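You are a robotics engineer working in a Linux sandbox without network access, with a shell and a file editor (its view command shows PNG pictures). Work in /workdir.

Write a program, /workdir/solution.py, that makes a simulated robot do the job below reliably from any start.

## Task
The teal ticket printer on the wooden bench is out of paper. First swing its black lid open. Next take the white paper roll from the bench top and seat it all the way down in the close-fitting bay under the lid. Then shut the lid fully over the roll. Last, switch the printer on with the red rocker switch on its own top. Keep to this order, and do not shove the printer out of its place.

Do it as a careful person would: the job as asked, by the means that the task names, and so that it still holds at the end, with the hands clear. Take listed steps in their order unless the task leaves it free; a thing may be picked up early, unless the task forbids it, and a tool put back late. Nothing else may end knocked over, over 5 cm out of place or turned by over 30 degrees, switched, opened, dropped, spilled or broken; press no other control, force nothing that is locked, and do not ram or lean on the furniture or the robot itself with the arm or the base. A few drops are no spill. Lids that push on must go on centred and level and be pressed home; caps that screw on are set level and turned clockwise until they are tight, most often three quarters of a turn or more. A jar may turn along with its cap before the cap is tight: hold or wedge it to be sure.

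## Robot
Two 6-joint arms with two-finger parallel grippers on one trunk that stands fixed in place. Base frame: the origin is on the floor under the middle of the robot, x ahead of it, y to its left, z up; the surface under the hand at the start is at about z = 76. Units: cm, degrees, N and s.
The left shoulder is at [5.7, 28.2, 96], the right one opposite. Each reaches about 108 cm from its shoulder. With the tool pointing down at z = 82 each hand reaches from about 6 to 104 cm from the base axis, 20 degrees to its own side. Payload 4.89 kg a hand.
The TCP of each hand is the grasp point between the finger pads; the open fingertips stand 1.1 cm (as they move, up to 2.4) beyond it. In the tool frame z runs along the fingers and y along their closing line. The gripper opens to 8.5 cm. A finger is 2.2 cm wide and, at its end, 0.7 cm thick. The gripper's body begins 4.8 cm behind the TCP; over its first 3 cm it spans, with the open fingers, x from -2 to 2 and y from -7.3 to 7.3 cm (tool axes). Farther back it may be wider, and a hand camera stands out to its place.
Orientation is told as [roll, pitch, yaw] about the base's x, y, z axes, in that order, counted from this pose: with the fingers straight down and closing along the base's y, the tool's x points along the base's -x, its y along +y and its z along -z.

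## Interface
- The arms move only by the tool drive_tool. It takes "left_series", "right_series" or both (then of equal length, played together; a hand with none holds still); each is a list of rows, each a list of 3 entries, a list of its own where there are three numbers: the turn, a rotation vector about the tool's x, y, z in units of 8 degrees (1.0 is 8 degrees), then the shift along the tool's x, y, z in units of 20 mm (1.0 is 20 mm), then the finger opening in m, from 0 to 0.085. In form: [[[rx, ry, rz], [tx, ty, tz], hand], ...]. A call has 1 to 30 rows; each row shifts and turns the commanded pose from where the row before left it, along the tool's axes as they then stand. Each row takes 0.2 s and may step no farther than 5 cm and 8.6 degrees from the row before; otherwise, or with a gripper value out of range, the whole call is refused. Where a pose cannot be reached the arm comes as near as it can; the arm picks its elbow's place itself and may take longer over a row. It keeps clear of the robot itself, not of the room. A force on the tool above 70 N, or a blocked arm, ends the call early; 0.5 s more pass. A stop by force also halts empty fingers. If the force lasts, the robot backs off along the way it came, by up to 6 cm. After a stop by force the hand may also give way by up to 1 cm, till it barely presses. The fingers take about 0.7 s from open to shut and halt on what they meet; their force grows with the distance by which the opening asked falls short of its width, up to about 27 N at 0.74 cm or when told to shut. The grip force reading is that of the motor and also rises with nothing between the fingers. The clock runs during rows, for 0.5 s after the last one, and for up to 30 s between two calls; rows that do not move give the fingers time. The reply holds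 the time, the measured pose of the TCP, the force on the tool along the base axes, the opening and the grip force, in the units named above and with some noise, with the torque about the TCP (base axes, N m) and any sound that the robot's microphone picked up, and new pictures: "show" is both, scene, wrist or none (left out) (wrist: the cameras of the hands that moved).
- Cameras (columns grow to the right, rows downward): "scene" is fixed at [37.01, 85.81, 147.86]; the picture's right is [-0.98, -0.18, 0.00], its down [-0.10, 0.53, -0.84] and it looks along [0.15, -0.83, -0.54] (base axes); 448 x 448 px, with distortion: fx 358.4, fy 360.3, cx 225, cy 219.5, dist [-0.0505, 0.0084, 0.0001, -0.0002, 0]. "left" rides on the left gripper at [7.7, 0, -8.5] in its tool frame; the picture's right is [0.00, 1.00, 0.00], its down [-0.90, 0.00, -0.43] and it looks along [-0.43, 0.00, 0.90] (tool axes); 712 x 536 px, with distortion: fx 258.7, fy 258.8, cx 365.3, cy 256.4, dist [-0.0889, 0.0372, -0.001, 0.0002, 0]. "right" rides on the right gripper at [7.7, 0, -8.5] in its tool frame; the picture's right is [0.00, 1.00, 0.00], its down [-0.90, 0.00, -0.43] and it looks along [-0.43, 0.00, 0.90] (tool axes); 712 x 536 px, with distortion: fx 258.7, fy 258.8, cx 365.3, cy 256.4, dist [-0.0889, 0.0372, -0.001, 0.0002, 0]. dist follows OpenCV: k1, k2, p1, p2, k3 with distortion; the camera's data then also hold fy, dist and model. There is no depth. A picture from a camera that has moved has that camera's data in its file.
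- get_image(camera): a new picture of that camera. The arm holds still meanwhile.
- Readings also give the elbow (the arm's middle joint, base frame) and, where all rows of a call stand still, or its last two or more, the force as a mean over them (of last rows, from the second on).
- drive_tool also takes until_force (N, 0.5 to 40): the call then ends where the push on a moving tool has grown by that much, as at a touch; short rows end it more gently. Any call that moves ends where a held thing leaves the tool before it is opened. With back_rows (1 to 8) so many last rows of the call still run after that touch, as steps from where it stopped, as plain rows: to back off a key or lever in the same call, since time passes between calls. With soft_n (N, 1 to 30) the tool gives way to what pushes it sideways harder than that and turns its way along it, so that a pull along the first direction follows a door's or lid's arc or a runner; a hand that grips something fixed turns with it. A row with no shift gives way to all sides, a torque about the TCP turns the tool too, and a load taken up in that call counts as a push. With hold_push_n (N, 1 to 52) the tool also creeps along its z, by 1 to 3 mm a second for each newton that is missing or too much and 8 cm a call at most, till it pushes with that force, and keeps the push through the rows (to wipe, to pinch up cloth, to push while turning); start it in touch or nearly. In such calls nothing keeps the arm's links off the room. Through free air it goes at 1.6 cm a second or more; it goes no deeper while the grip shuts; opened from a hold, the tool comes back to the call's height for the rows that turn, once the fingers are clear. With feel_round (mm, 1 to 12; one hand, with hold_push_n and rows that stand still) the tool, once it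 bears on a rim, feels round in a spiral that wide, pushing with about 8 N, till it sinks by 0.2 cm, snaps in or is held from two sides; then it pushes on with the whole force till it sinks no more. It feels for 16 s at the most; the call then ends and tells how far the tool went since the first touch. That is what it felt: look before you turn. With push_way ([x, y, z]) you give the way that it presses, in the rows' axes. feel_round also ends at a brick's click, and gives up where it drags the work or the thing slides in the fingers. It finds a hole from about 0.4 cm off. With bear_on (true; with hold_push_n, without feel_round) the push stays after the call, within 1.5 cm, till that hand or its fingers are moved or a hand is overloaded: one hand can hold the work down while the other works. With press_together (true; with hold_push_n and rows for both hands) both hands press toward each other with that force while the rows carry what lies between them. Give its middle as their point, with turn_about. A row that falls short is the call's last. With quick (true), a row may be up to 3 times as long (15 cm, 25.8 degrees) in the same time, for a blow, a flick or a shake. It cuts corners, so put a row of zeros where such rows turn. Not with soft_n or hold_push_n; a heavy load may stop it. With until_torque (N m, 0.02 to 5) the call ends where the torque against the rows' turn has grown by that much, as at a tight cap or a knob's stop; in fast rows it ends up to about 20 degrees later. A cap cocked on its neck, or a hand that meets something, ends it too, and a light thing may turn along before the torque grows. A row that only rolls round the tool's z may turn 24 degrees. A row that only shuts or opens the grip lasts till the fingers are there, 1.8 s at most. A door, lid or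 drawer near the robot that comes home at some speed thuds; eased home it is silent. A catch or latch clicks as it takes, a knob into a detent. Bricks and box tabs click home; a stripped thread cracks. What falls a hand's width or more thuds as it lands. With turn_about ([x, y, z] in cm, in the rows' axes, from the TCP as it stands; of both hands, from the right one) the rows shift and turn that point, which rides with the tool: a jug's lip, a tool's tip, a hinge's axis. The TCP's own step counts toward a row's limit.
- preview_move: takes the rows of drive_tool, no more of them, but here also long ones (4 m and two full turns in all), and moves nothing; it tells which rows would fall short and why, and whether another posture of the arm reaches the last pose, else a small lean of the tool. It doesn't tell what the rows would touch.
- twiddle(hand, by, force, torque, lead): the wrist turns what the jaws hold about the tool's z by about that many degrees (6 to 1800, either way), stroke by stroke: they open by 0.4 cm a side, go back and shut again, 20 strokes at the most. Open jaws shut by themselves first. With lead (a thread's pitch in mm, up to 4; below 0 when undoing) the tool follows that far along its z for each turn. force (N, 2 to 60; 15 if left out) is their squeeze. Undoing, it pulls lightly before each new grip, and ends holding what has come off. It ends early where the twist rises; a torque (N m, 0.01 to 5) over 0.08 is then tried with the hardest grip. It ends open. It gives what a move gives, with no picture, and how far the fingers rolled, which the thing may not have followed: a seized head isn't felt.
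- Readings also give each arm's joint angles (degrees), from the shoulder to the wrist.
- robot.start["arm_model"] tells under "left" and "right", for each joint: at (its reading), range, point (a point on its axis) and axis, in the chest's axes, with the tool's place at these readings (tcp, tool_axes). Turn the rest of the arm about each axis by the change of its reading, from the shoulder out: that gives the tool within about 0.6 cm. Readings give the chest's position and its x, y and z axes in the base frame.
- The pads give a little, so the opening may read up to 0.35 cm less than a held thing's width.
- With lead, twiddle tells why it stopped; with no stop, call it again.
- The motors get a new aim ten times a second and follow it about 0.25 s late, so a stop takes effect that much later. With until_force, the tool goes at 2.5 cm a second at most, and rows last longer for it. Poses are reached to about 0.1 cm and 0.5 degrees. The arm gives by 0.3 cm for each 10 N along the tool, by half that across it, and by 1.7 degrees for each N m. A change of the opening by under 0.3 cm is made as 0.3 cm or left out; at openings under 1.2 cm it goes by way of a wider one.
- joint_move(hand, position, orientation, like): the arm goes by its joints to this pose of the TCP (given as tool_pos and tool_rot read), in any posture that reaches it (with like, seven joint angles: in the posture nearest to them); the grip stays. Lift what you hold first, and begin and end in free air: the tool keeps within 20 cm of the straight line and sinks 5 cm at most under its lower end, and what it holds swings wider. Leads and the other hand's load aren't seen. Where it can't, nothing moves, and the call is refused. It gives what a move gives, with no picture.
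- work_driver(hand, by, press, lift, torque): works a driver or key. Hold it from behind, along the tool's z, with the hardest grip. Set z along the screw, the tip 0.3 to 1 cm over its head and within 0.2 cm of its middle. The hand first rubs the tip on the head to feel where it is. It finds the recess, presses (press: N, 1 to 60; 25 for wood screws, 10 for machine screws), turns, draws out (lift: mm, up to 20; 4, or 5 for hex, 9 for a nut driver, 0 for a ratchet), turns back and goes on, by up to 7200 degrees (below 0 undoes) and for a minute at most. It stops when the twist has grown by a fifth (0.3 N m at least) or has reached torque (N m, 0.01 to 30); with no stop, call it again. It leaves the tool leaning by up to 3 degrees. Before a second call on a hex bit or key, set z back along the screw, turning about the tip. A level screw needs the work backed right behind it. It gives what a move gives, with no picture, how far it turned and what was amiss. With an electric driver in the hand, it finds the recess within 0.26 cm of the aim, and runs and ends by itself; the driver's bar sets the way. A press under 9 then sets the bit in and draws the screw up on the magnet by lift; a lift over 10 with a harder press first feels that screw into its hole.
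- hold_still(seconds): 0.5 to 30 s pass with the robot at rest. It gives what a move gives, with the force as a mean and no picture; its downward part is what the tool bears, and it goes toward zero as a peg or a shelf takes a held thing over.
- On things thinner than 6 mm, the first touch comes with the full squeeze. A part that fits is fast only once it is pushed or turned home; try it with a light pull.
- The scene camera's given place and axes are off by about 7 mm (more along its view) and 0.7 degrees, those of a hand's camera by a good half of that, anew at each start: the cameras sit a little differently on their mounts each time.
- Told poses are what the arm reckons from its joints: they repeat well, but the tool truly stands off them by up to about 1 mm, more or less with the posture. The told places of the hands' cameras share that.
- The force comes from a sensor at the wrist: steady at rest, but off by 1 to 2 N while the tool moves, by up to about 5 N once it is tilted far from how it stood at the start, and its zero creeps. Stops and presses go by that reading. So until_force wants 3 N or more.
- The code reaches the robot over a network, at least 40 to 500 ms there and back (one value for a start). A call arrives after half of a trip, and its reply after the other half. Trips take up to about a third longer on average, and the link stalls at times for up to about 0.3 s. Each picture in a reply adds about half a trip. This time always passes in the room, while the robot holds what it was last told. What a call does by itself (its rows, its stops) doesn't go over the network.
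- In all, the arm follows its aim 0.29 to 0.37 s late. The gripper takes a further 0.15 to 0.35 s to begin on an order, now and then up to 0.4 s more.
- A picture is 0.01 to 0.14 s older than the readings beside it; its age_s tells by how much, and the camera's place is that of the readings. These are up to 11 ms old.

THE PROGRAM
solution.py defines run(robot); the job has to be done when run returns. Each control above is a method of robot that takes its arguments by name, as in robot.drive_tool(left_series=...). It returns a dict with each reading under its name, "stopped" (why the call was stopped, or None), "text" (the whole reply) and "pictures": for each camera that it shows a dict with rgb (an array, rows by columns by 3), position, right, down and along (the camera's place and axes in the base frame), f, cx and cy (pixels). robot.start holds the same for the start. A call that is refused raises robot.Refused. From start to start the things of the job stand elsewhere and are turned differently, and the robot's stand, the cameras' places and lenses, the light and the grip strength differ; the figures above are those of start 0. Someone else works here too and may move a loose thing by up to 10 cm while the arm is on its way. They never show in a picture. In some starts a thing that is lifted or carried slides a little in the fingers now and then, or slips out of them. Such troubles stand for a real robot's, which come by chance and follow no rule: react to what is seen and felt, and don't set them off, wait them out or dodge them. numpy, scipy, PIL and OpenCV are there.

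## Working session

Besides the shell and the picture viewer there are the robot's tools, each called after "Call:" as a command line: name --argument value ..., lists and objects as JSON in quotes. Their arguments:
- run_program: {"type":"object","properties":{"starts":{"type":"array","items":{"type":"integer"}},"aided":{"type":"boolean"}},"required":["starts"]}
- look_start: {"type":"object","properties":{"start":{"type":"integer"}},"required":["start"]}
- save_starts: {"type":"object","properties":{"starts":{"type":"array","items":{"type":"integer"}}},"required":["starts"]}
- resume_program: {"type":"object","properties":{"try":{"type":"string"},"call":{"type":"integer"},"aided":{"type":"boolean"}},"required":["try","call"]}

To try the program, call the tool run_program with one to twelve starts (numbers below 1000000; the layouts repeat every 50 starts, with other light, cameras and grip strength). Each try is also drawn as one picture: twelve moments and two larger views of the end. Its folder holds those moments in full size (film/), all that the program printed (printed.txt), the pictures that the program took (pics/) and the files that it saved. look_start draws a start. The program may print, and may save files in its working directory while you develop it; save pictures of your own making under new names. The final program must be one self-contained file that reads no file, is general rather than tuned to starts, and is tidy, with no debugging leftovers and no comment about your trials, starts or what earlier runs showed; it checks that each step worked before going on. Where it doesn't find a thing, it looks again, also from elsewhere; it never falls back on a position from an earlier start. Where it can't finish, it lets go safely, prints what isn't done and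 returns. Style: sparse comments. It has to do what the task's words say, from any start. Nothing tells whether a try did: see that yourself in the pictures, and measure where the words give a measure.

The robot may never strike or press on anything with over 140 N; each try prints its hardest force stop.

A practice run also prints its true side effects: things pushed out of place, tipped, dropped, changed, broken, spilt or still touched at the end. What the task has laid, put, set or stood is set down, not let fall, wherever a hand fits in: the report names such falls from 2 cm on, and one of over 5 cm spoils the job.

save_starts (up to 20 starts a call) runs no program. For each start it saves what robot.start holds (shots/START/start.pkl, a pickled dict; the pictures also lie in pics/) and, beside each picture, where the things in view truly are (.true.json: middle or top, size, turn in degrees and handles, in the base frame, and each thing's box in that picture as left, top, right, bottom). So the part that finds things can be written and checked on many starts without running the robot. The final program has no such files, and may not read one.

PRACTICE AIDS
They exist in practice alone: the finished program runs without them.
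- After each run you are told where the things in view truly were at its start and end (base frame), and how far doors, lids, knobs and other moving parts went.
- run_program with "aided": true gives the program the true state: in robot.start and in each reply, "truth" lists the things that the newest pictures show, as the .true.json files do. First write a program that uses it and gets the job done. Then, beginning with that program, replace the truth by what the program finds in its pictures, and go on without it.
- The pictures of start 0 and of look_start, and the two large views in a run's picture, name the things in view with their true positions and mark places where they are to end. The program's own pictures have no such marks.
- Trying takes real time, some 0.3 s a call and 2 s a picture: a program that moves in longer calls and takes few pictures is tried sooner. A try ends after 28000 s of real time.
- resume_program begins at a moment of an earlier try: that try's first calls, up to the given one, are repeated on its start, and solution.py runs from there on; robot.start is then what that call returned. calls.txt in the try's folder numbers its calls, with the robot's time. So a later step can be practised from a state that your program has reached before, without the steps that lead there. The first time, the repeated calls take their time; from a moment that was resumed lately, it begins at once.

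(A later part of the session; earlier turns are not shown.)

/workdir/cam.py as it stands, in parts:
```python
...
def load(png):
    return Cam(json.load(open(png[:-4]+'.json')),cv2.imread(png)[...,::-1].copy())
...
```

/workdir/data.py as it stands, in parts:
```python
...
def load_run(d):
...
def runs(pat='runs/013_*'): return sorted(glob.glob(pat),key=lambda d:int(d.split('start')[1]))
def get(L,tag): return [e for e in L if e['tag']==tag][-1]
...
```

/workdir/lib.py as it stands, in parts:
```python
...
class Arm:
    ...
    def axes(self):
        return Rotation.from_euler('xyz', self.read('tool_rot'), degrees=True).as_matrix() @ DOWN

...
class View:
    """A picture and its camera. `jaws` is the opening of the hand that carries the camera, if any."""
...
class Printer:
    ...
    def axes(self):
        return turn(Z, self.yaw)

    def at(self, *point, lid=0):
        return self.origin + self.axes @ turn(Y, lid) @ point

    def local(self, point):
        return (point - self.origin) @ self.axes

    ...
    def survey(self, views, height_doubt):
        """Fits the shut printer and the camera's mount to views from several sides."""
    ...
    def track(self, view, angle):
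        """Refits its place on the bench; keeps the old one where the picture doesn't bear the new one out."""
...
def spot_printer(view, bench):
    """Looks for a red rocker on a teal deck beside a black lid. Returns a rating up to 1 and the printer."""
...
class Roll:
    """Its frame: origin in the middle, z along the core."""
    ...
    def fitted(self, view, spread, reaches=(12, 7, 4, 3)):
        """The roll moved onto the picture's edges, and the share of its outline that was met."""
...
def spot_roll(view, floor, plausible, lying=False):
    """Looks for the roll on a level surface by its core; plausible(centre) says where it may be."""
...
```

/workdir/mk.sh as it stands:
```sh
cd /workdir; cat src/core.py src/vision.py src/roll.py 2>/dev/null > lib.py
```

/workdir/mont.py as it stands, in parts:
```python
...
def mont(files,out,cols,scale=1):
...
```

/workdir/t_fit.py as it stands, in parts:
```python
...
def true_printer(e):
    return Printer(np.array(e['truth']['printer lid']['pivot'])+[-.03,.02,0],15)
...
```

```bash
cd /workdir && cat src/roll.py && cat src/job0.py && cat data.py
```

```text
def circle(radius, z, angles):
    """Points and tangents on a circle round the z axis."""
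    c, s = np.cos(angles), np.sin(angles)
    return np.c_[radius * c, radius * s, 0 * c + z], np.c_[-s, c, 0 * c]


class Roll:
    """Its frame: origin in the middle, z along the core."""

    RADIUS, HALF, CORE = 3.2, 3.4, 1.25
    STANDING = [2, 2, 0.1, 0.01, 0.01, 0.01]
    LYING = [2, 2, 0.1, 0.01, 0.01, 15]
    LOOSE = [1, 1, 1, 6, 6, 0.01]

    def __init__(self, centre, axes=np.eye(3)):
        self.centre, self.axes = np.array(centre, float), axes

    @property
    def upright(self):
        return abs(self.axes[2, 2]) > 0.7

    @classmethod
    def outline(cls, eye, margin=0.0):
        radius, end = cls.RADIUS + margin, np.sign(eye[2]) * (cls.HALF + margin)
        around = np.linspace(0, 2 * np.pi, 40, endpoint=False)
        bearing, away = np.arctan2(eye[1], eye[0]), np.hypot(eye[0], eye[1])
        span = np.arccos(min(1, radius / away))
        near = np.cos(around - bearing) > np.cos(span)
        parts = [circle(radius, -end, around[near])]
        if span > 0.3:
            for z in np.linspace(-2.8, 2.8, 8):
                parts.append((circle(radius, z, bearing + np.array([-span, span]))[0], np.array([Z, Z])))
        if margin or abs(eye[2]) < cls.HALF:
            parts.append(circle(radius, end, around[near == (abs(eye[2]) < cls.HALF)]))
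        else:
            parts += [circle(radius, end, around), circle(cls.CORE, end, around[::2])]
        return tuple(np.vstack(part) for part in zip(*parts))

    def fitted(self, view, spread, reaches=(12, 7, 4, 3)):
        """The roll moved onto the picture's edges, and the share of its outline that was met."""
        def place(params):
            return self.centre + params[:3], turn(params[3:], 1) @ self.axes

        def outline(view, params):
            centre, axes = place(params)
            return self.outline((view.eye - centre) @ axes)

        params, (share,) = fit_outline([view], outline, place, np.zeros(6), np.zeros(6), spread, reaches)
        return Roll(*place(params)), share

    def likeness(self, view):
        """Up to 1 where the picture has a dark core in a white end and no white round the outline."""
        def sample(points):
            points = self.centre + points @ self.axes.T
            colours = view.colours(points) + 4
            return colours.min(1), np.ptp(colours, axis=1) / colours.max(1), view.shows(points)

        eye = (view.eye - self.centre) @ self.axes
        if eye[2] - self.HALF < 0.15 * np.linalg.norm(eye):
            return 0
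        around = np.linspace(0, 2 * np.pi, 16, endpoint=False)
        core, _, core_shown = sample(circle(0.6, self.HALF, around[::2])[0])
        ring, tint, shown = sample(np.vstack([circle(r, self.HALF, around)[0] for r in (1.9, 2.6)]))
        white = np.median(ring)
        end = np.mean(shown & (tint < 0.27) & (ring > 0.75 * white)) * np.mean(core_shown & (core < 0.72 * white))
        if end < 0.6 or white < 70:
            return 0
        outside, tint, _ = sample(self.outline(eye, 0.6)[0])
        return end * np.mean((outside < 0.75 * white) | (tint > 0.27))


def dark_spots(view):
    """Pixel centres and areas of compact patches that are darker than all around them."""
    level, spots = view.rgb.min(-1), {}
    for limit in range(50, 230, 15):
        _, _, stats, centres = cv2.connectedComponentsWithStats(np.uint8(level < limit))
        for (_, _, width, height, area), centre in zip(stats[1:], centres[1:]):
            if 8 < area < 5000 and area > 0.4 * width * height:
                spots[tuple(np.round(centre / 3))] = centre, area
    return spots.values()


def spot_roll(view, floor, plausible, lying=False):
    """Looks for the roll on a level surface by its core; plausible(centre) says where it may be."""
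    poses = [turn(Z, heading) @ turn(Y, 90) for heading in range(0, 360, 15)] if lying else [np.eye(3)]
    guesses = []
    for pixel, area in dark_spots(view):
        end = view.on_level(pixel, floor + (Roll.RADIUS if lying else 2 * Roll.HALF))
        if plausible(end) and 0.4 < area * (np.linalg.norm(end - view.eye) / view.focal[0]) ** 2 < 16:
            rolls = [Roll(end - Roll.HALF * axes[:, 2], axes) for axes in poses]
            guesses += [(roll.likeness(view), roll) for roll in rolls]
    best = 0, None
    for likeness, guess in sorted(guesses, key=lambda guess: -guess[0])[:5]:
        if likeness > 0.3:
            roll, share = guess.fitted(view, Roll.LYING if lying else Roll.STANDING)
            best = max(best, (share * np.sqrt(roll.likeness(view)), roll), key=lambda pair: pair[0])
    return best
import pickle
LOG=[]
def tipz(o): return np.interp(o,[0,4,6.4,8.5],[2.4,2.29,1.8,1.1])
class Printer:
    def __init__(s,origin,yaw): s.origin=np.array(origin,float);s.yaw=yaw
    @property
    def axes(s): return turn(Z,s.yaw)
    def at(s,u,v,z,lid=0): return s.origin+s.axes@turn(Y,lid)@[u,v,z]
    def local(s,p): return (p-s.origin)@s.axes
_send=Arm.send
def send(s,rows,**o):
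    ok=_send(s,rows,**o);r=s.reply;n=s.side
    ex=[l for l in r['text'].split('\n') if not l.startswith(('left_','right_','chest','t:','left joints','right joints','stopped in row'))]
    print(f"  {n[0]} t={r['t']} p={r[n+'_tool_pos']} F={r[n+'_wrist_force']} w={r[n+'_grip_width']} g={r[n+'_finger_force']} err={(s.pos-s.aim[0]).round(2)} q={r[n+'_joint angles'][3]},{r[n+'_joint angles'][6]} stop={r['stopped']}",ex or '')
    return ok
Arm.send=send
def run(robot):
    try: job(robot)
    finally: pickle.dump(LOG,open('log.pkl','wb'))
def job(robot):
    L=Arm(robot,'left');R=Arm(robot,'right');home=R.aim
    TR={t['name']:t for t in robot.start['truth']}
    def look(tag):
        r=robot.get_image(camera='left');T={t['name']:t for t in r['truth']};TR.update(T)
        LOG.append(dict(tag=tag,pic={k:v for k,v in r['pictures']['left'].items() if k!='rgb'},truth=T,pos=L.pos,axes=L.axes,width=L.width))
        print(tag,{k:(t['centre'],t.get('now',t.get('tilt'))) for k,t in T.items() if k in('printer lid','ticket roll','printer switch')})
        return T
    if 'printer lid' not in TR:
        L.go((np.array([60,15,120.]),tool(0,15)));look('lookout')
    pr=Printer(np.array(TR['printer lid']['pivot'])+[-.03,.02,0],15);P=pr.at;yaw=15
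    def pinch(phi,back=0,up=0):
        A=tool(yaw,np.interp(phi,[40,97],[15,45]),180)
        return P(-11.55,0,1.8,phi)-A@[-.6-up,0,1.64+back],A
    side=lambda lean:tool(yaw-90,lean)
    L.go((P(-17,0,11),tool(yaw,10)));look('A')
    L.go((P(-10,-3,9),side(15)));look('B')
    L.go((P(-18,0,11),tool(yaw,15,180)));look('C')
    p,A=pinch(0);on_lid=P(-9.3,0,.5)-A@[-1.1,0,2.4]
    L.go((on_lid+4*Z,A),opening=0);L.go((on_lid+.8*Z,A),step=1.5)
    print('touch',L.feel(on_lid-1*Z,step=.2));h0=L.pos[2];print('H0',round(h0-on_lid[2],2))
    L.nudge(3*Z);L.jaws(6);L.go(pinch(0,2),pinch(0),step=1)
    RR=tool(yaw+40,55);tip=lambda h:P(-16,.3,h-.6)-RR@[1.1,0,2.4]
    R.go((tip(2)-10*RR[:,2],RR),opening=0);R.go((tip(1),RR),step=2)
    print('touch',R.feel(tip(-1)),'deck',round(R.pos[2]-tip(0)[2],2))
    R.send(R.still(5),hold_push_n=25,push_way=(RR.T@-Z).tolist(),bear_on=True)
    L.jaws(0);f0=L.force
    for phi in range(1,15):
        L.follow([pinch(phi)]);f=(f0-L.force)[2]
        if phi>2 and L.pos[2]>pinch(phi)[0][2]-.25: break
    print('POP',phi)
    L.follow([pinch(a) for a in np.linspace(phi,97,25)[1:]],step=1.2)
    L.jaws(6);L.nudge(L.axes@[.7,0,-2])
    R.nudge(5*Z,2);R.aim=R.pos,R.axes
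    R.go((R.pos-15*RR[:,2],RR),(np.array([55,-15,120.]),tool(30,55)),(np.array([48,-12,156.]),tool(20,60)))
    L.aim=L.pos,L.axes
    front=P(-15,0,18),tool(yaw,25,180)
    L.go(pinch(97,6,.7),front,opening=8.5);look('front')
    L.go((P(-15,0,13),side(15)),(P(-10,-3,9),side(15)));look('D')
    lam=25
    if 'ticket roll' not in TR:
        L.go((np.array([45,10,105.]),tool(-90,10)));look('lookout')
    for k,h in enumerate([18,6,6,6]):
        c=np.array(TR['ticket roll']['centre'])
        ps=np.degrees(np.arctan2(c[1]-42,c[0]-6));A=tool(ps,lam);g=c+2.9*Z-turn(Z,ps)[:,0]*.3
        L.go((g-h*A[:,2],A));look(f'roll{h}')
        if h==6 and np.linalg.norm(c-TR['ticket roll']['centre'])<.3: break
    print('touch',L.feel(g,5,.5));look('grasp')
    L.jaws(0);look('shut')
    ok=L.travel((g+3.5*Z,A),step=1);look('lift')
    f=P(-34,0,0);f[2]=L.pos[2];RB=side(lam)
    if ok: ok=L.travel((f,RB),step=2.5);look('carry')
    seat=P(-6.9,.3,-1.9)
    if ok: ok=L.travel((P(-27,0,7.5),RB),(seat+9*Z,RB),step=2);look('over')
    if not ok:
        print('SLIP');L.go((L.pos+12*Z,L.axes),opening=8.5);look('lost');L.go((L.pos+12*Z,tool(-60,0)));look('lost2');return
    off=np.array(TR['ticket roll']['centre'])-L.pos;print('OFF',(off@pr.axes).round(2),TR['ticket roll']['tilt'])
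    print('touch',L.feel(seat-1*Z,6,.4),'SEAT',pr.local(L.pos).round(2));look('seat')
    L.jaws(6.9)
    print('touch',L.feel(L.aim[0]+5*Z,6,.5))
    L.aim=L.pos,L.axes
    L.go((P(-10,-3,9),side(15)),opening=8.5);look('E')
    L.go((P(-15,0,13),side(15)),front);look('front2')
    L.go(pinch(100,5,.9),opening=6)
    L.follow([pinch(100,0,.9)],.5,until_force=6);L.follow([pinch(92)],.4,until_force=8);look('hook')
    L.jaws(0)
    L.follow([pinch(a) for a in np.linspace(92,15,22)[1:]],step=1.2)
    L.follow([pinch(a) for a in np.linspace(15,3.5,7)[1:]],step=1.2)
    L.jaws(6);A=pinch(0)[1];L.nudge(3*Z);L.aim=L.pos,L.axes;L.go((on_lid+4*Z,A));L.jaws(0);L.go((on_lid+1.2*Z,A),step=1)
    L.clicked=False
    for k in (4,8,12,16,22,28,34,40):
        L.nudge(-4*Z,.2,until_force=k);print('LID',k,round(L.pos[2]-h0,2),L.clicked)
        if L.pos[2]<h0+.05: break
    L.nudge(5*Z,2);L.aim=L.pos,L.axes
    L.go((P(-18,0,11),A),opening=8.5);look('C2')
    A=tool(yaw,30,180);tp=lambda h:P(-14.4,4,h)-A@[-1.1,0,2.4]
    L.go((tp(4),A),opening=0);L.go((tp(.8),A),step=1.5);L.clicked=False
    for k in (3,6,9,12,16,22,28,34,40):
        L.nudge(-4*Z,.2,until_force=k);print('SW',k,round(L.pos[2]-tp(0)[2],2),L.clicked)
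        if L.clicked: break
    L.nudge(5*Z,2);L.aim=L.pos,L.axes
    L.go((P(-18,0,11),tool(yaw,15,180)),opening=8.5);look('C3')
    L.go((P(-10,-3,9),side(15)));look('B3')
import pickle,glob,json,numpy as np,cv2,os
def load_run(d):
    L=pickle.load(open(d+'/log.pkl','rb'))
    pics=[(f,json.load(open(f))) for f in sorted(glob.glob(d+'/pics/*_left.json')) if '/000_' not in f]
    k=0
    for e in L:
        while np.abs(np.array(pics[k][1]['position'])-e['pic']['position']).max()>.02: k+=1
        e['file']=pics[k][0][:-5]+'.png';k+=1
        e['pic']['rgb']=cv2.imread(e['file'])[...,::-1].copy()
    return L
def runs(pat='runs/013_*'): return sorted(glob.glob(pat),key=lambda d:int(d.split('start')[1]))
def get(L,tag): return [e for e in L if e['tag']==tag][-1]
if __name__=='__main__':
    import sys
    from mont import mont
    mont([get(load_run(d),sys.argv[1])['file'] for d in runs()],'v/m.png',4,.65)
```

View /workdir/start0/pics/000_scene.png

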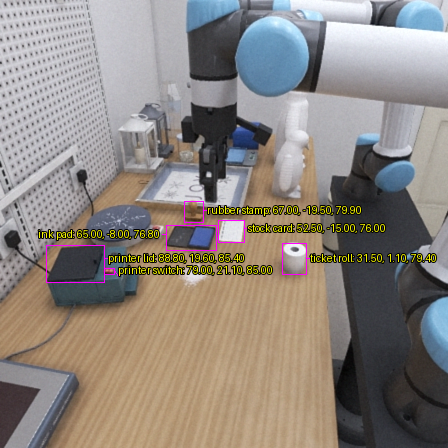

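```bash
cd /workdir && cat mont.py t_roll.py t_fit.py && ls runs && python -c "
from data import *
from mont import mont
L=load_run('runs/013_start3')
print([e['tag'] for e in L])
mont([get(L,t)['file'] for t in ['roll18','roll6','grasp','shut','lift','carry','over','seat','front2']],'v/m.png',3,.75)
"
```

```text
import sys,cv2,numpy as np
def mont(files,out,cols,scale=1):
    ims=[cv2.imread(f) if isinstance(f,str) else f for f in files]
    ims=[cv2.resize(i,None,fx=scale,fy=scale,interpolation=cv2.INTER_AREA if scale<1 else cv2.INTER_CUBIC) for i in ims]
    h=max(i.shape[0] for i in ims);w=max(i.shape[1] for i in ims)
    rows=(len(ims)+cols-1)//cols
    M=np.zeros((rows*h,cols*w,3),np.uint8)
    for k,i in enumerate(ims):
        M[k//cols*h:k//cols*h+i.shape[0],k%cols*w:k%cols*w+i.shape[1]]=i
    cv2.imwrite(out,M)
if __name__=='__main__':
    mont(sys.argv[4:],sys.argv[1],int(sys.argv[2]),float(sys.argv[3]))
from lib import *
import pickle,json,glob,time
ok=lambda p:12<p[0]<108 and abs(p[1])<75
for s in range(40):
    st=pickle.load(open(f'shots/{s}/start.pkl','rb'))
    T={t['name']:t for f in glob.glob(f'shots/{s}/pics/*.true.json') for t in json.load(open(f))['things']}
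    c=np.array(T['ticket roll']['centre']);o=f'{s:2d}'
    for k,p in st['pictures'].items():
        v=View(p,None if k=='scene' else 8.5);r,ro=spot_roll(v,76,ok);r2,_=spot_roll(v,76,ok,True)
        o+=f' | {k[0]}{"v" if v.shows(c+3.4*Z) else " "} {r:.2f} '+(f'{np.linalg.norm(ro.centre-c):5.1f}' if ro else ' '*5)+f' ly {r2:.2f}'
    print(o)
from lib import *
from data import *
import time
np.set_printoptions(precision=2,suppress=True,linewidth=200,floatmode='fixed',sign=' ')
def true_printer(e):
    return Printer(np.array(e['truth']['printer lid']['pivot'])+[-.03,.02,0],15)
def draw(v,pr,ang):
    im=np.uint8(v.rgb[...,::-1]).copy();im=cv2.resize(im,None,fx=2,fy=2)
    p,t=pr.outline(v,ang)
    if ang>0: p=np.vstack([p,pr.lid_outline(pr.local(v.eye),ang)[0]])
    P=pr.origin+p@pr.axes.T
    for q,s in zip(v.project(P),v.shows(P)): cv2.circle(im,tuple(int(x) for x in (q*2+.5)*4),6,(0,255,0) if s else (0,0,255),-1,cv2.LINE_AA,2)
    return im
if __name__=='__main__':
  for d in runs():
    L=load_run(d);V=[View(get(L,t)['pic'],get(L,t)['width']) for t in 'ABC'];tp=true_printer(get(L,'A'))
    r,pr=spot_printer(V[0],76);e0=tp.local(pr.origin);y0=pr.yaw-15
    t=time.process_time();mount,q=pr.survey(V,.3);t=time.process_time()-t
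    o=f'{d[9:]:8s} r={r:.2f} {np.linalg.norm(e0):.1f} {y0:3.0f} -> {tp.local(pr.at(-10,0,0))-[-10,0,0]} {pr.yaw-15:5.2f} q={q:.2f} m={mount} {t:.1f}s\n        '
    ims=[draw(v,pr,0) for v in V]
    for tag in('D','over','E','front2','C2','B3'):
        e=get(L,tag);v=View(e['pic'],e['width'],mount);a,ar=pr.lid_angle(v);q=pr.track(v,a if a>1 else 0);T=e['truth']['printer lid']
        o+=f" {tag} {a}/{T['now']:.0f}({ar:.2f}) q{q:.2f}{(tp.local(pr.at(-10,0,0))-[-10,0,0])[:2]}"
        if tag in('D','over','front2'): ims.append(draw(v,pr,a))
    print(o)
    if d.endswith('start13'):
        from mont import mont;mont(ims,'v/m.png',3,.47)
003_start0
004_start0
005_start0
006_start0
007_start0
008_start0
009_start15
010_start15
010_start3
011_start3
012_start3
013_start1
013_start11
013_start13
013_start20
013_start23
013_start24
013_start25
013_start3
013_start34
013_start4
013_start6
013_start9
['A', 'B', 'C', 'front', 'D', 'roll18', 'roll6', 'grasp', 'shut', 'lift', 'carry', 'over', 'seat', 'E', 'front2', 'hook', 'C2', 'C3', 'B3']
```

View /workdir/v/m.png

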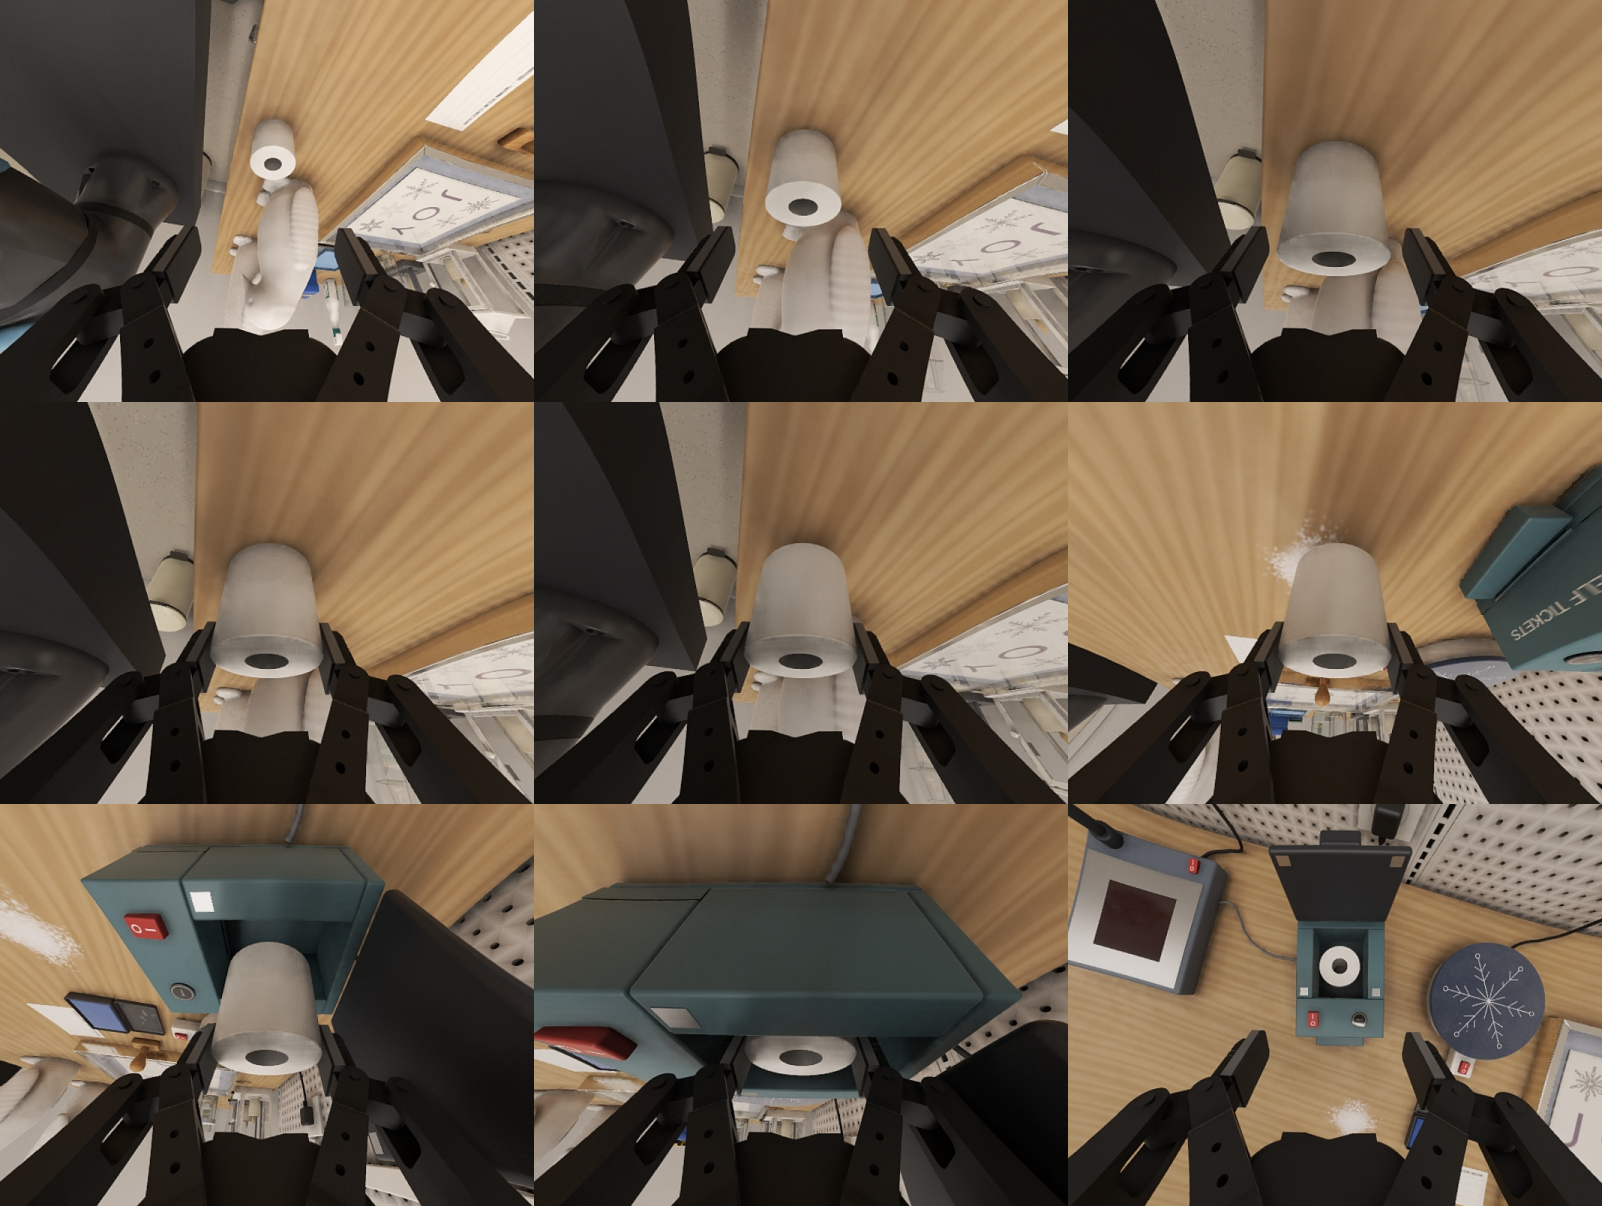

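```bash
cd /workdir && sh mk.sh && cat > t_roll2.py <<'E'
from lib import *
from data import *
from t_fit import true_printer
import time
np.set_printoptions(precision=2,suppress=True,linewidth=220,floatmode='fixed',sign=' ')
for d in runs():
    L=load_run(d);V=[View(get(L,t)['pic'],get(L,t)['width']) for t in 'ABC'];tp=true_printer(get(L,'A'))
    r,pr=spot_printer(V[0],76);pr.survey(V,.3);pr.origin[2]=85.4;mount,q=pr.survey(V,.01)
    o=f'{d[9:]:8s} {tp.local(pr.at(-7,0,0))-[-7,0,0]} {pr.yaw-15:5.2f} q={q:.2f} m={mount}\n   '
    view=lambda e:View(e['pic'],e['width'],mount)
    for tag in('roll18','roll6','grasp'):
        e=get(L,tag);c=np.array(e['truth']['ticket roll']['centre'])
        r,ro=spot_roll(view(e),76,lambda p:np.linalg.norm(p-c)<20)
        o+=f' {tag} {r:.2f} {ro.centre-c if ro else None}'
    o+='\n   '
    e=get(L,'shut');c0=np.array(e['truth']['ticket roll']['centre']);off=(c0-e['pos'])@e['axes'];A0=e['axes']
    for tag in('shut','lift','carry','over'):
        e=get(L,tag);T=e['truth']['ticket roll'];c=np.array(T['centre']);v=view(e)
        g=e['pos']+e['axes']@off
        F=[Roll(g-s*Z,e['axes']@A0.T).fitted(v,Roll.LOOSE) for s in(0,.7,1.4,2.1)]
        ro,sh=max(F,key=lambda f:f[1])
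        o+=f" {tag} {sh:.2f} {ro.centre-c} sl{(g-c)[2]:.2f} t{np.degrees(np.arccos(ro.axes[2,2])):.1f}/{T['tilt']}"
    e=get(L,'front2');v=view(e);pr.track(v,97);c=np.array(e['truth']['ticket roll']['centre'])
    r,ro=spot_roll(v,77.2,lambda p:np.linalg.norm(p-pr.at(-6.6,0,-1.4))<5)
    o+=f'\n    bay {r:.2f} {ro.centre-c if ro else None} {pr.local(c)}'
    print(o)
E
python t_roll2.py
```

```text
start1   [-0.12 -0.05 -0.00]  0.46 q=0.96 m=[-0.05  0.44  0.04  0.16  0.07 -0.11]
    roll18 1.00 [-0.08 -0.06 -0.01] roll6 1.00 [-0.06 -0.03  0.05] grasp 0.96 [-0.06 -0.01  0.13]
    shut 0.99 [-0.06  0.05  0.16] sl0.00 t0.4/0 lift 1.00 [-0.07  0.03  0.10] sl-0.03 t0.5/0 carry 0.97 [-0.08 -0.02  0.14] sl0.16 t0.1/0 over 0.97 [ 0.02 -0.06  0.19] sl0.24 t0.9/0
    bay 0.93 [-0.05 -0.14  0.02] [-6.75  0.27 -4.80]
start3   [-0.10 -0.01 -0.00] -0.04 q=0.73 m=[ 0.30  0.09 -0.31  0.10  0.22 -0.15]
    roll18 0.93 [ 0.03  0.03 -0.01] roll6 0.98 [-0.04  0.03  0.03] grasp 0.88 [-0.09  0.01  0.10]
    shut 0.98 [-0.03  0.06  0.12] sl0.00 t0.5/0 lift 0.96 [-0.13  0.04  0.13] sl-0.02 t0.5/0 carry 0.98 [-0.20  0.02  0.18] sl0.08 t0.7/0 over 0.98 [-0.17  0.07  0.21] sl0.38 t0.6/0
    bay 1.00 [-0.20 -0.04  0.02] [-6.77  0.11 -4.80]
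start4   [-0.03 -0.04 -0.00]  0.49 q=0.90 m=[ 0.14  0.25 -0.14  0.09  0.15 -0.06]
    roll18 1.00 [-0.02 -0.07 -0.00] roll6 1.00 [ 0.03 -0.07  0.08] grasp 0.96 [ 0.02 -0.06  0.16]
    shut 0.97 [ 0.02 -0.06  0.17] sl0.00 t0.5/0 lift 0.95 [ 0.04 -0.01  0.14] sl-0.03 t0.5/0 carry 0.99 [ 0.10  0.01  0.22] sl0.05 t0.6/0 over 0.95 [ 0.01 -0.01  0.17] sl-0.00 t0.8/0
    bay 0.94 [-0.02 -0.04  0.02] [-6.96 -0.04 -4.80]
start6   [ 0.08  0.15 -0.00]  0.44 q=0.93 m=[ 0.08  0.47  0.44 -0.21  0.12 -0.07]
    roll18 1.00 [ 0.06  0.05  0.00] roll6 0.91 [ 0.15  0.08  0.04] grasp 0.85 [ 0.18  0.12  0.12]
    shut 0.99 [ 0.20  0.16  0.16] sl0.00 t0.5/0 lift 1.00 [ 0.15  0.07  0.14] sl-0.03 t0.7/0 carry 0.95 [ 0.17  0.08  0.09] sl0.67 t1.6/1 over 0.97 [ 0.10  0.15  0.13] sl1.23 t1.4/1
    bay 0.89 [-0.03  0.16  0.01] [-7.03 -0.30 -4.80]
start9   [-0.06  0.15 -0.00]  0.64 q=0.97 m=[ 0.03  0.44 -0.06 -0.20  0.11 -0.11]
    roll18 0.82 [-0.13  0.13 -0.01] roll6 0.85 [-0.01  0.07  0.06] grasp 0.94 [-0.01  0.09  0.13]
    shut 1.00 [-0.01  0.08  0.16] sl0.00 t0.8/0 lift 0.97 [ 0.01  0.08  0.14] sl-0.04 t0.9/0 carry 0.97 [ 0.01  0.10  0.19] sl-0.00 t1.0/0 over 0.97 [-0.00  0.14  0.21] sl0.03 t1.1/0
    bay 0.92 [-0.04  0.04  0.02] [-6.88 -0.17 -4.80]
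start11  [-0.07  0.11 -0.00]  0.34 q=0.92 m=[ 0.43  0.44 -0.04  0.20  0.27 -0.20]
    roll18 0.89 [-0.08  0.12  0.01] roll6 0.81 [-0.08  0.11  0.06] grasp 0.95 [-0.11  0.11  0.19]
    shut 0.99 [-0.12  0.15  0.21] sl0.00 t0.3/0 lift 0.99 [-0.14  0.16  0.17] sl-0.03 t0.8/0 carry 0.94 [-0.10  0.21  0.15] sl-0.06 t0.4/0 over 0.99 [-0.07  0.18  0.18] sl-0.03 t0.7/0
    bay 0.91 [-0.16  0.06  0.02] [-6.79 -0.04 -4.80]
start13  [-0.04 -0.07 -0.00]  0.27 q=0.87 m=[-0.26  0.43  0.04 -0.06 -0.10 -0.24]
    roll18 1.00 [-0.01 -0.04  0.00] roll6 0.98 [ 0.02 -0.12  0.07] grasp 0.82 [ 0.01 -0.15  0.16]
    shut 1.00 [ 0.01 -0.13  0.20] sl0.00 t0.9/0 lift 0.97 [-0.02 -0.12  0.19] sl-0.03 t1.0/0 carry 0.93 [ 0.02 -0.07  0.25] sl0.04 t1.2/0 over 0.97 [-0.00 -0.08  0.27] sl0.02 t0.8/0
    bay 0.78 [-0.14 -0.13  0.01] [-6.78 -0.01 -4.80]
start20  [-0.13  0.01 -0.00]  0.27 q=0.80 m=[ 0.24 -0.19 -0.23  0.15  0.21 -0.14]
    roll18 1.00 [-0.10  0.01 -0.01] roll6 1.00 [-0.07  0.00  0.06] grasp 0.84 [-0.07  0.00  0.13]
    shut 0.93 [-0.11  0.02  0.14] sl0.00 t0.4/0 lift 0.96 [-0.05  0.00  0.19] sl0.01 t0.6/0 carry 0.95 [-0.07  0.08  0.17] sl0.00 t0.1/1 over 0.97 [-0.03  0.12  0.14] sl-0.08 t0.2/1
    bay 1.00 [-0.13 -0.04  0.01] [-6.82  0.18 -4.80]
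start23  [-0.05  0.07 -0.00]  0.00 q=0.69 m=[ 0.03  0.25 -0.31  0.15  0.17 -0.02]
    roll18 0.99 [-0.10  0.14  0.01] roll6 1.00 [-0.06  0.14  0.06] grasp 0.84 [-0.01  0.16  0.15]
    shut 1.00 [ 0.01  0.20  0.20] sl0.00 t0.5/0 lift 0.95 [-0.01  0.22  0.16] sl-0.02 t0.4/1 carry 0.92 [-0.01  0.13  0.14] sl0.66 t1.4/1 over 0.96 [-0.05  0.22  0.14] sl0.96 t1.2/1
    bay 0.94 [-0.32  0.10  0.01] [-6.67 -0.09 -4.80]
start24  [-0.04  0.08 -0.00]  0.25 q=0.85 m=[-0.11 -0.06 -0.39  0.09 -0.03 -0.20]
    roll18 0.96 [ 0.02  0.10  0.00] roll6 0.97 [-0.01  0.03  0.05] grasp 0.93 [-0.07  0.05  0.14]
    shut 0.96 [-0.03  0.03  0.17] sl0.00 t0.6/0 lift 0.95 [-0.05  0.13  0.19] sl0.03 t0.8/0 carry 0.95 [-0.09  0.13  0.17] sl-0.02 t0.7/0 over 0.97 [-0.14  0.13  0.15] sl-0.04 t0.1/1
    bay 0.97 [-0.05  0.04  0.02] [-6.91 -0.06 -4.80]
start25  [ 0.10 -0.02 -0.00]  0.30 q=0.91 m=[-0.06  0.59  0.13 -0.25 -0.02 -0.19]
    roll18 0.99 [ 0.15 -0.07  0.01] roll6 1.00 [ 0.13 -0.07  0.08] grasp 0.93 [ 0.12 -0.06  0.15]
    shut 1.00 [ 0.10 -0.05  0.18] sl0.00 t0.2/0 lift 1.00 [ 0.07 -0.06  0.17] sl0.00 t0.2/0 carry 0.96 [ 0.10 -0.02  0.23] sl0.03 t0.3/0 over 0.97 [ 0.13  0.14  0.22] sl0.01 t0.4/0
    bay 0.92 [ 0.16 -0.03  0.02] [-7.11 -0.09 -4.80]
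start34  [-0.09 -0.00 -0.00]  0.24 q=0.88 m=[ 0.06  0.35 -0.00 -0.07  0.11 -0.19]
    roll18 1.00 [-0.03  0.01  0.01] roll6 1.00 [-0.04 -0.05  0.08] grasp 0.96 [-0.06 -0.05  0.15]
    shut 0.99 [-0.08 -0.07  0.17] sl0.00 t0.5/0 lift 0.97 [-0.09 -0.04  0.16] sl-0.01 t0.5/0 carry 0.95 [-0.04 -0.08  0.18] sl-0.01 t0.6/0 over 0.95 [-0.04 -0.04  0.23] sl0.02 t0.4/0
    bay 0.94 [-0.14 -0.07  0.02] [-6.87 -0.14 -4.80]
```

```bash
cd /workdir && grep -h -A8 'POP\|H0' runs/013_start9/printed.txt | cut -c1-170 | head -40; grep -h 'SW\|LID' runs/013_start{9,23,3}/printed.txt | tr '\n' ';'; cat runs/013_start9/calls.txt | tail -3; ls runs/013_start9; python - <<'E'
import json,glob,numpy as np
R=[]
for s in range(40):
    T={t['name']:t for f in glob.glob(f'shots/{s}/pics/*.true.json') for t in json.load(open(f))['things']}
    o=np.array(T['printer lid']['pivot'])[:2] if 'printer lid' in T else None
    if o is None: continue
    R.append([s,*(np.array(T['ticket roll']['centre'][:2])-o)])
    if s<3: print({k:(np.round(np.array(t.get('centre',t.get('top')))[:2]-o,1).tolist(),t.get('size')) for k,t in T.items()})
print(np.round(R,0).astype(int).tolist())
E
```

```text
H0 -0.0
  l t=21.0 p=[86.22, 13.96, 91.53] F=[-0.6, 0.1, -0.7] w=0.0 g=30.9 err=[0.01 0.01 0.03] q=59.3,-153.7 stop=None 
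  l t=23.4 p=[86.23, 13.96, 91.52] F=[-0.5, 0.0, -0.8] w=6.01 g=0.1 err=[0.02 0.01 0.02] q=59.3,-153.7 stop=None 
  l t=26.2 p=[83.74, 13.27, 88.96] F=[-0.2, -0.3, -0.2] w=6.01 g=0.0 err=[-0.02 -0.    0.02] q=66.2,-152.9 stop=None 
  r t=30.0 p=[73.76, 4.56, 94.8] F=[-2.7, 2.5, 0.8] w=0.0 g=33.9 err=[-0.01 -0.   -0.01] q=93.3,-24.7 stop=None 
  r t=32.7 p=[78.52, 11.24, 88.08] F=[-2.4, 2.0, 0.4] w=0.0 g=33.8 err=[ 0.05 -0.04  0.  ] q=77.5,-21.6 stop=None 
  r t=34.7 p=[78.43, 11.25, 87.07] F=[-1.7, 3.2, 2.5] w=0.0 g=34.4 err=[0. 0. 0.] q=77.6,-21.5 stop=stopped in row 6 (right hand): the force on the tool changed by as muc
touch True deck -0.01
  r t=36.6 p=[78.39, 11.22, 87.04] F=[-3.2, 2.6, 25.4] w=0.0 g=33.8 err=[-0.04 -0.03 -0.03] q=77.8,-21.4 stop=None 
--
POP 5
  l t=50.2 p=[96.89, 16.8, 98.6] F=[-3.7, -2.7, 1.6] w=4.0 g=43.3 err=[-0.26 -0.06  0.37] q=54.0,-159.9 stop=None 
  l t=53.9 p=[96.98, 16.79, 98.54] F=[0.3, 0.7, -0.8] w=6.03 g=0.0 err=[-0.17 -0.07  0.31] q=54.2,-160.2 stop=None 
  l t=55.4 p=[96.22, 16.6, 100.09] F=[1.2, 0.8, -1.4] w=6.03 g=0.1 err=[-0.04 -0.01 -0.05] q=55.2,-160.0 stop=None 
  r t=57.0 p=[78.46, 11.27, 90.64] F=[-2.5, 2.6, -0.1] w=0.0 g=33.8 err=[ 0.03  0.02 -1.43] q=77.6,-21.8 stop=None 
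  r t=62.9 p=[48.01, -11.95, 156.0] F=[-3.0, 3.8, -1.9] w=0.0 g=34.3 err=[0.01 0.05 0.  ] q=67.8,0.8 stop=None 
  l t=65.7 p=[80.26, 12.38, 103.39] F=[0.4, 0.4, -0.7] w=8.53 g=0.1 err=[-0.02  0.04 -0.01] q=70.9,-151.7 stop=None 
front {'printer lid': ([95.5, 16.4, 91.5], 96.8), 'ticket roll': ([46.3, -7.0, 79.4], 0), 'printer switch': ([79.1, 16.1, 85.0], 9.0)}
  l t=71.6 p=[85.94, 10.75, 94.49] F=[-0.4, 0.0, -0.4] w=8.53 g=0.1 err=[0.05 0.02 0.09] q=49.7,-65.7 stop=None 
LID 4 0.41 False;LID 8 0.4 False;LID 12 0.2 False;LID 16 0.02 True;SW 3 0.14 False;SW 6 0.16 True;LID 4 0.41 False;LID 8 0.24 False;LID 12 -0.01 True;SW 3 0.06 False;SW 6 0.06 False;SW 9 0.05 True;LID 4 0.43 False;LID 8 0.42 False;LID 12 0.18 False;LID 16 -0.01 True;SW 3 0.09 False;SW 6 -0.18 True;105 170.1 s preview_move
106 174.1 s drive_tool
107 174.3 s get_image
calls.txt
film
film.png
log.pkl
pics
printed.txt
solution.py
{'printer lid': ([-6.0, -1.6], None), 'ticket roll': ([-63.3, -20.1], [6.4, 6.4, 6.8]), 'printer switch': ([-15.8, -0.1], None), 'rubber stamp': ([-27.8, -40.7], [6.2, 3.2, 7.8]), 'stock card': ([-42.3, -36.2], [12.7, 7.6, 0.1]), 'ink pad': ([-29.8, -29.2], [11.0, 14.4, 1.6])}
{'printer lid': ([-6.0, -1.6], None), 'ticket roll': ([-65.2, -24.6], [6.4, 6.4, 6.8]), 'printer switch': ([-15.8, -0.1], None), 'rubber stamp': ([-27.8, -40.7], [6.2, 3.2, 7.8]), 'stock card': ([-42.3, -36.2], [12.7, 7.6, 0.1]), 'ink pad': ([-29.8, -29.2], [11.0, 14.4, 1.6]), 'turntable switch': ([-17.9, -29.2], None), 'small glitter penguin': ([-60.7, -66.2], [15.0, 13.1, 25.2]), 'print key': ([-13.9, -6.8], None)}
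{'printer lid': ([-6.0, -1.6], None), 'ticket roll': ([-61.9, -29.7], [6.4, 6.4, 6.8]), 'printer switch': ([-15.8, -0.1], None), 'rubber stamp': ([-27.8, -40.7], [6.2, 3.2, 7.8]), 'stock card': ([-42.3, -36.2], [12.7, 7.6, 0.1]), 'ink pad': ([-29.8, -29.2], [11.0, 14.4, 1.6]), 'turntable switch': ([-17.9, -29.2], None), 'print key': ([-13.9, -6.9], None), 'small glitter penguin': ([-60.7, -66.2], [15.0, 13.1, 25.2]), 'framed joy sign': ([-21.2, -63.2], [36.0, 3.0, 47.2])}
[[0, -63, -20], [1, -65, -25], [2, -62, -30], [3, -67, -53], [4, -69, -28], [5, -63, -24], [6, -54, -19], [7, -57, -50], [8, -66, -32], [9, -48, -23], [10, -55, -37], [11, -44, -23], [12, -67, -22], [13, -60, -53], [14, -58, -31], [15, -58, -47], [16, -57, -34], [17, -66, -23], [18, -60, -40], [19, -56, -18], [20, -54, -46], [21, -65, -35], [22, -67, -24], [23, -54, -49], [24, -65, -53], [25, -52, -16], [26, -56, -19], [27, -61, -41], [28, -52, -41], [29, -54, -43], [30, -60, -45], [31, -49, -25], [32, -65, -25], [33, -67, -51], [34, -70, -28], [35, -63, -50], [36, -66, -23], [37, -54, -45], [38, -63, -41], [39, -68, -36]]
```

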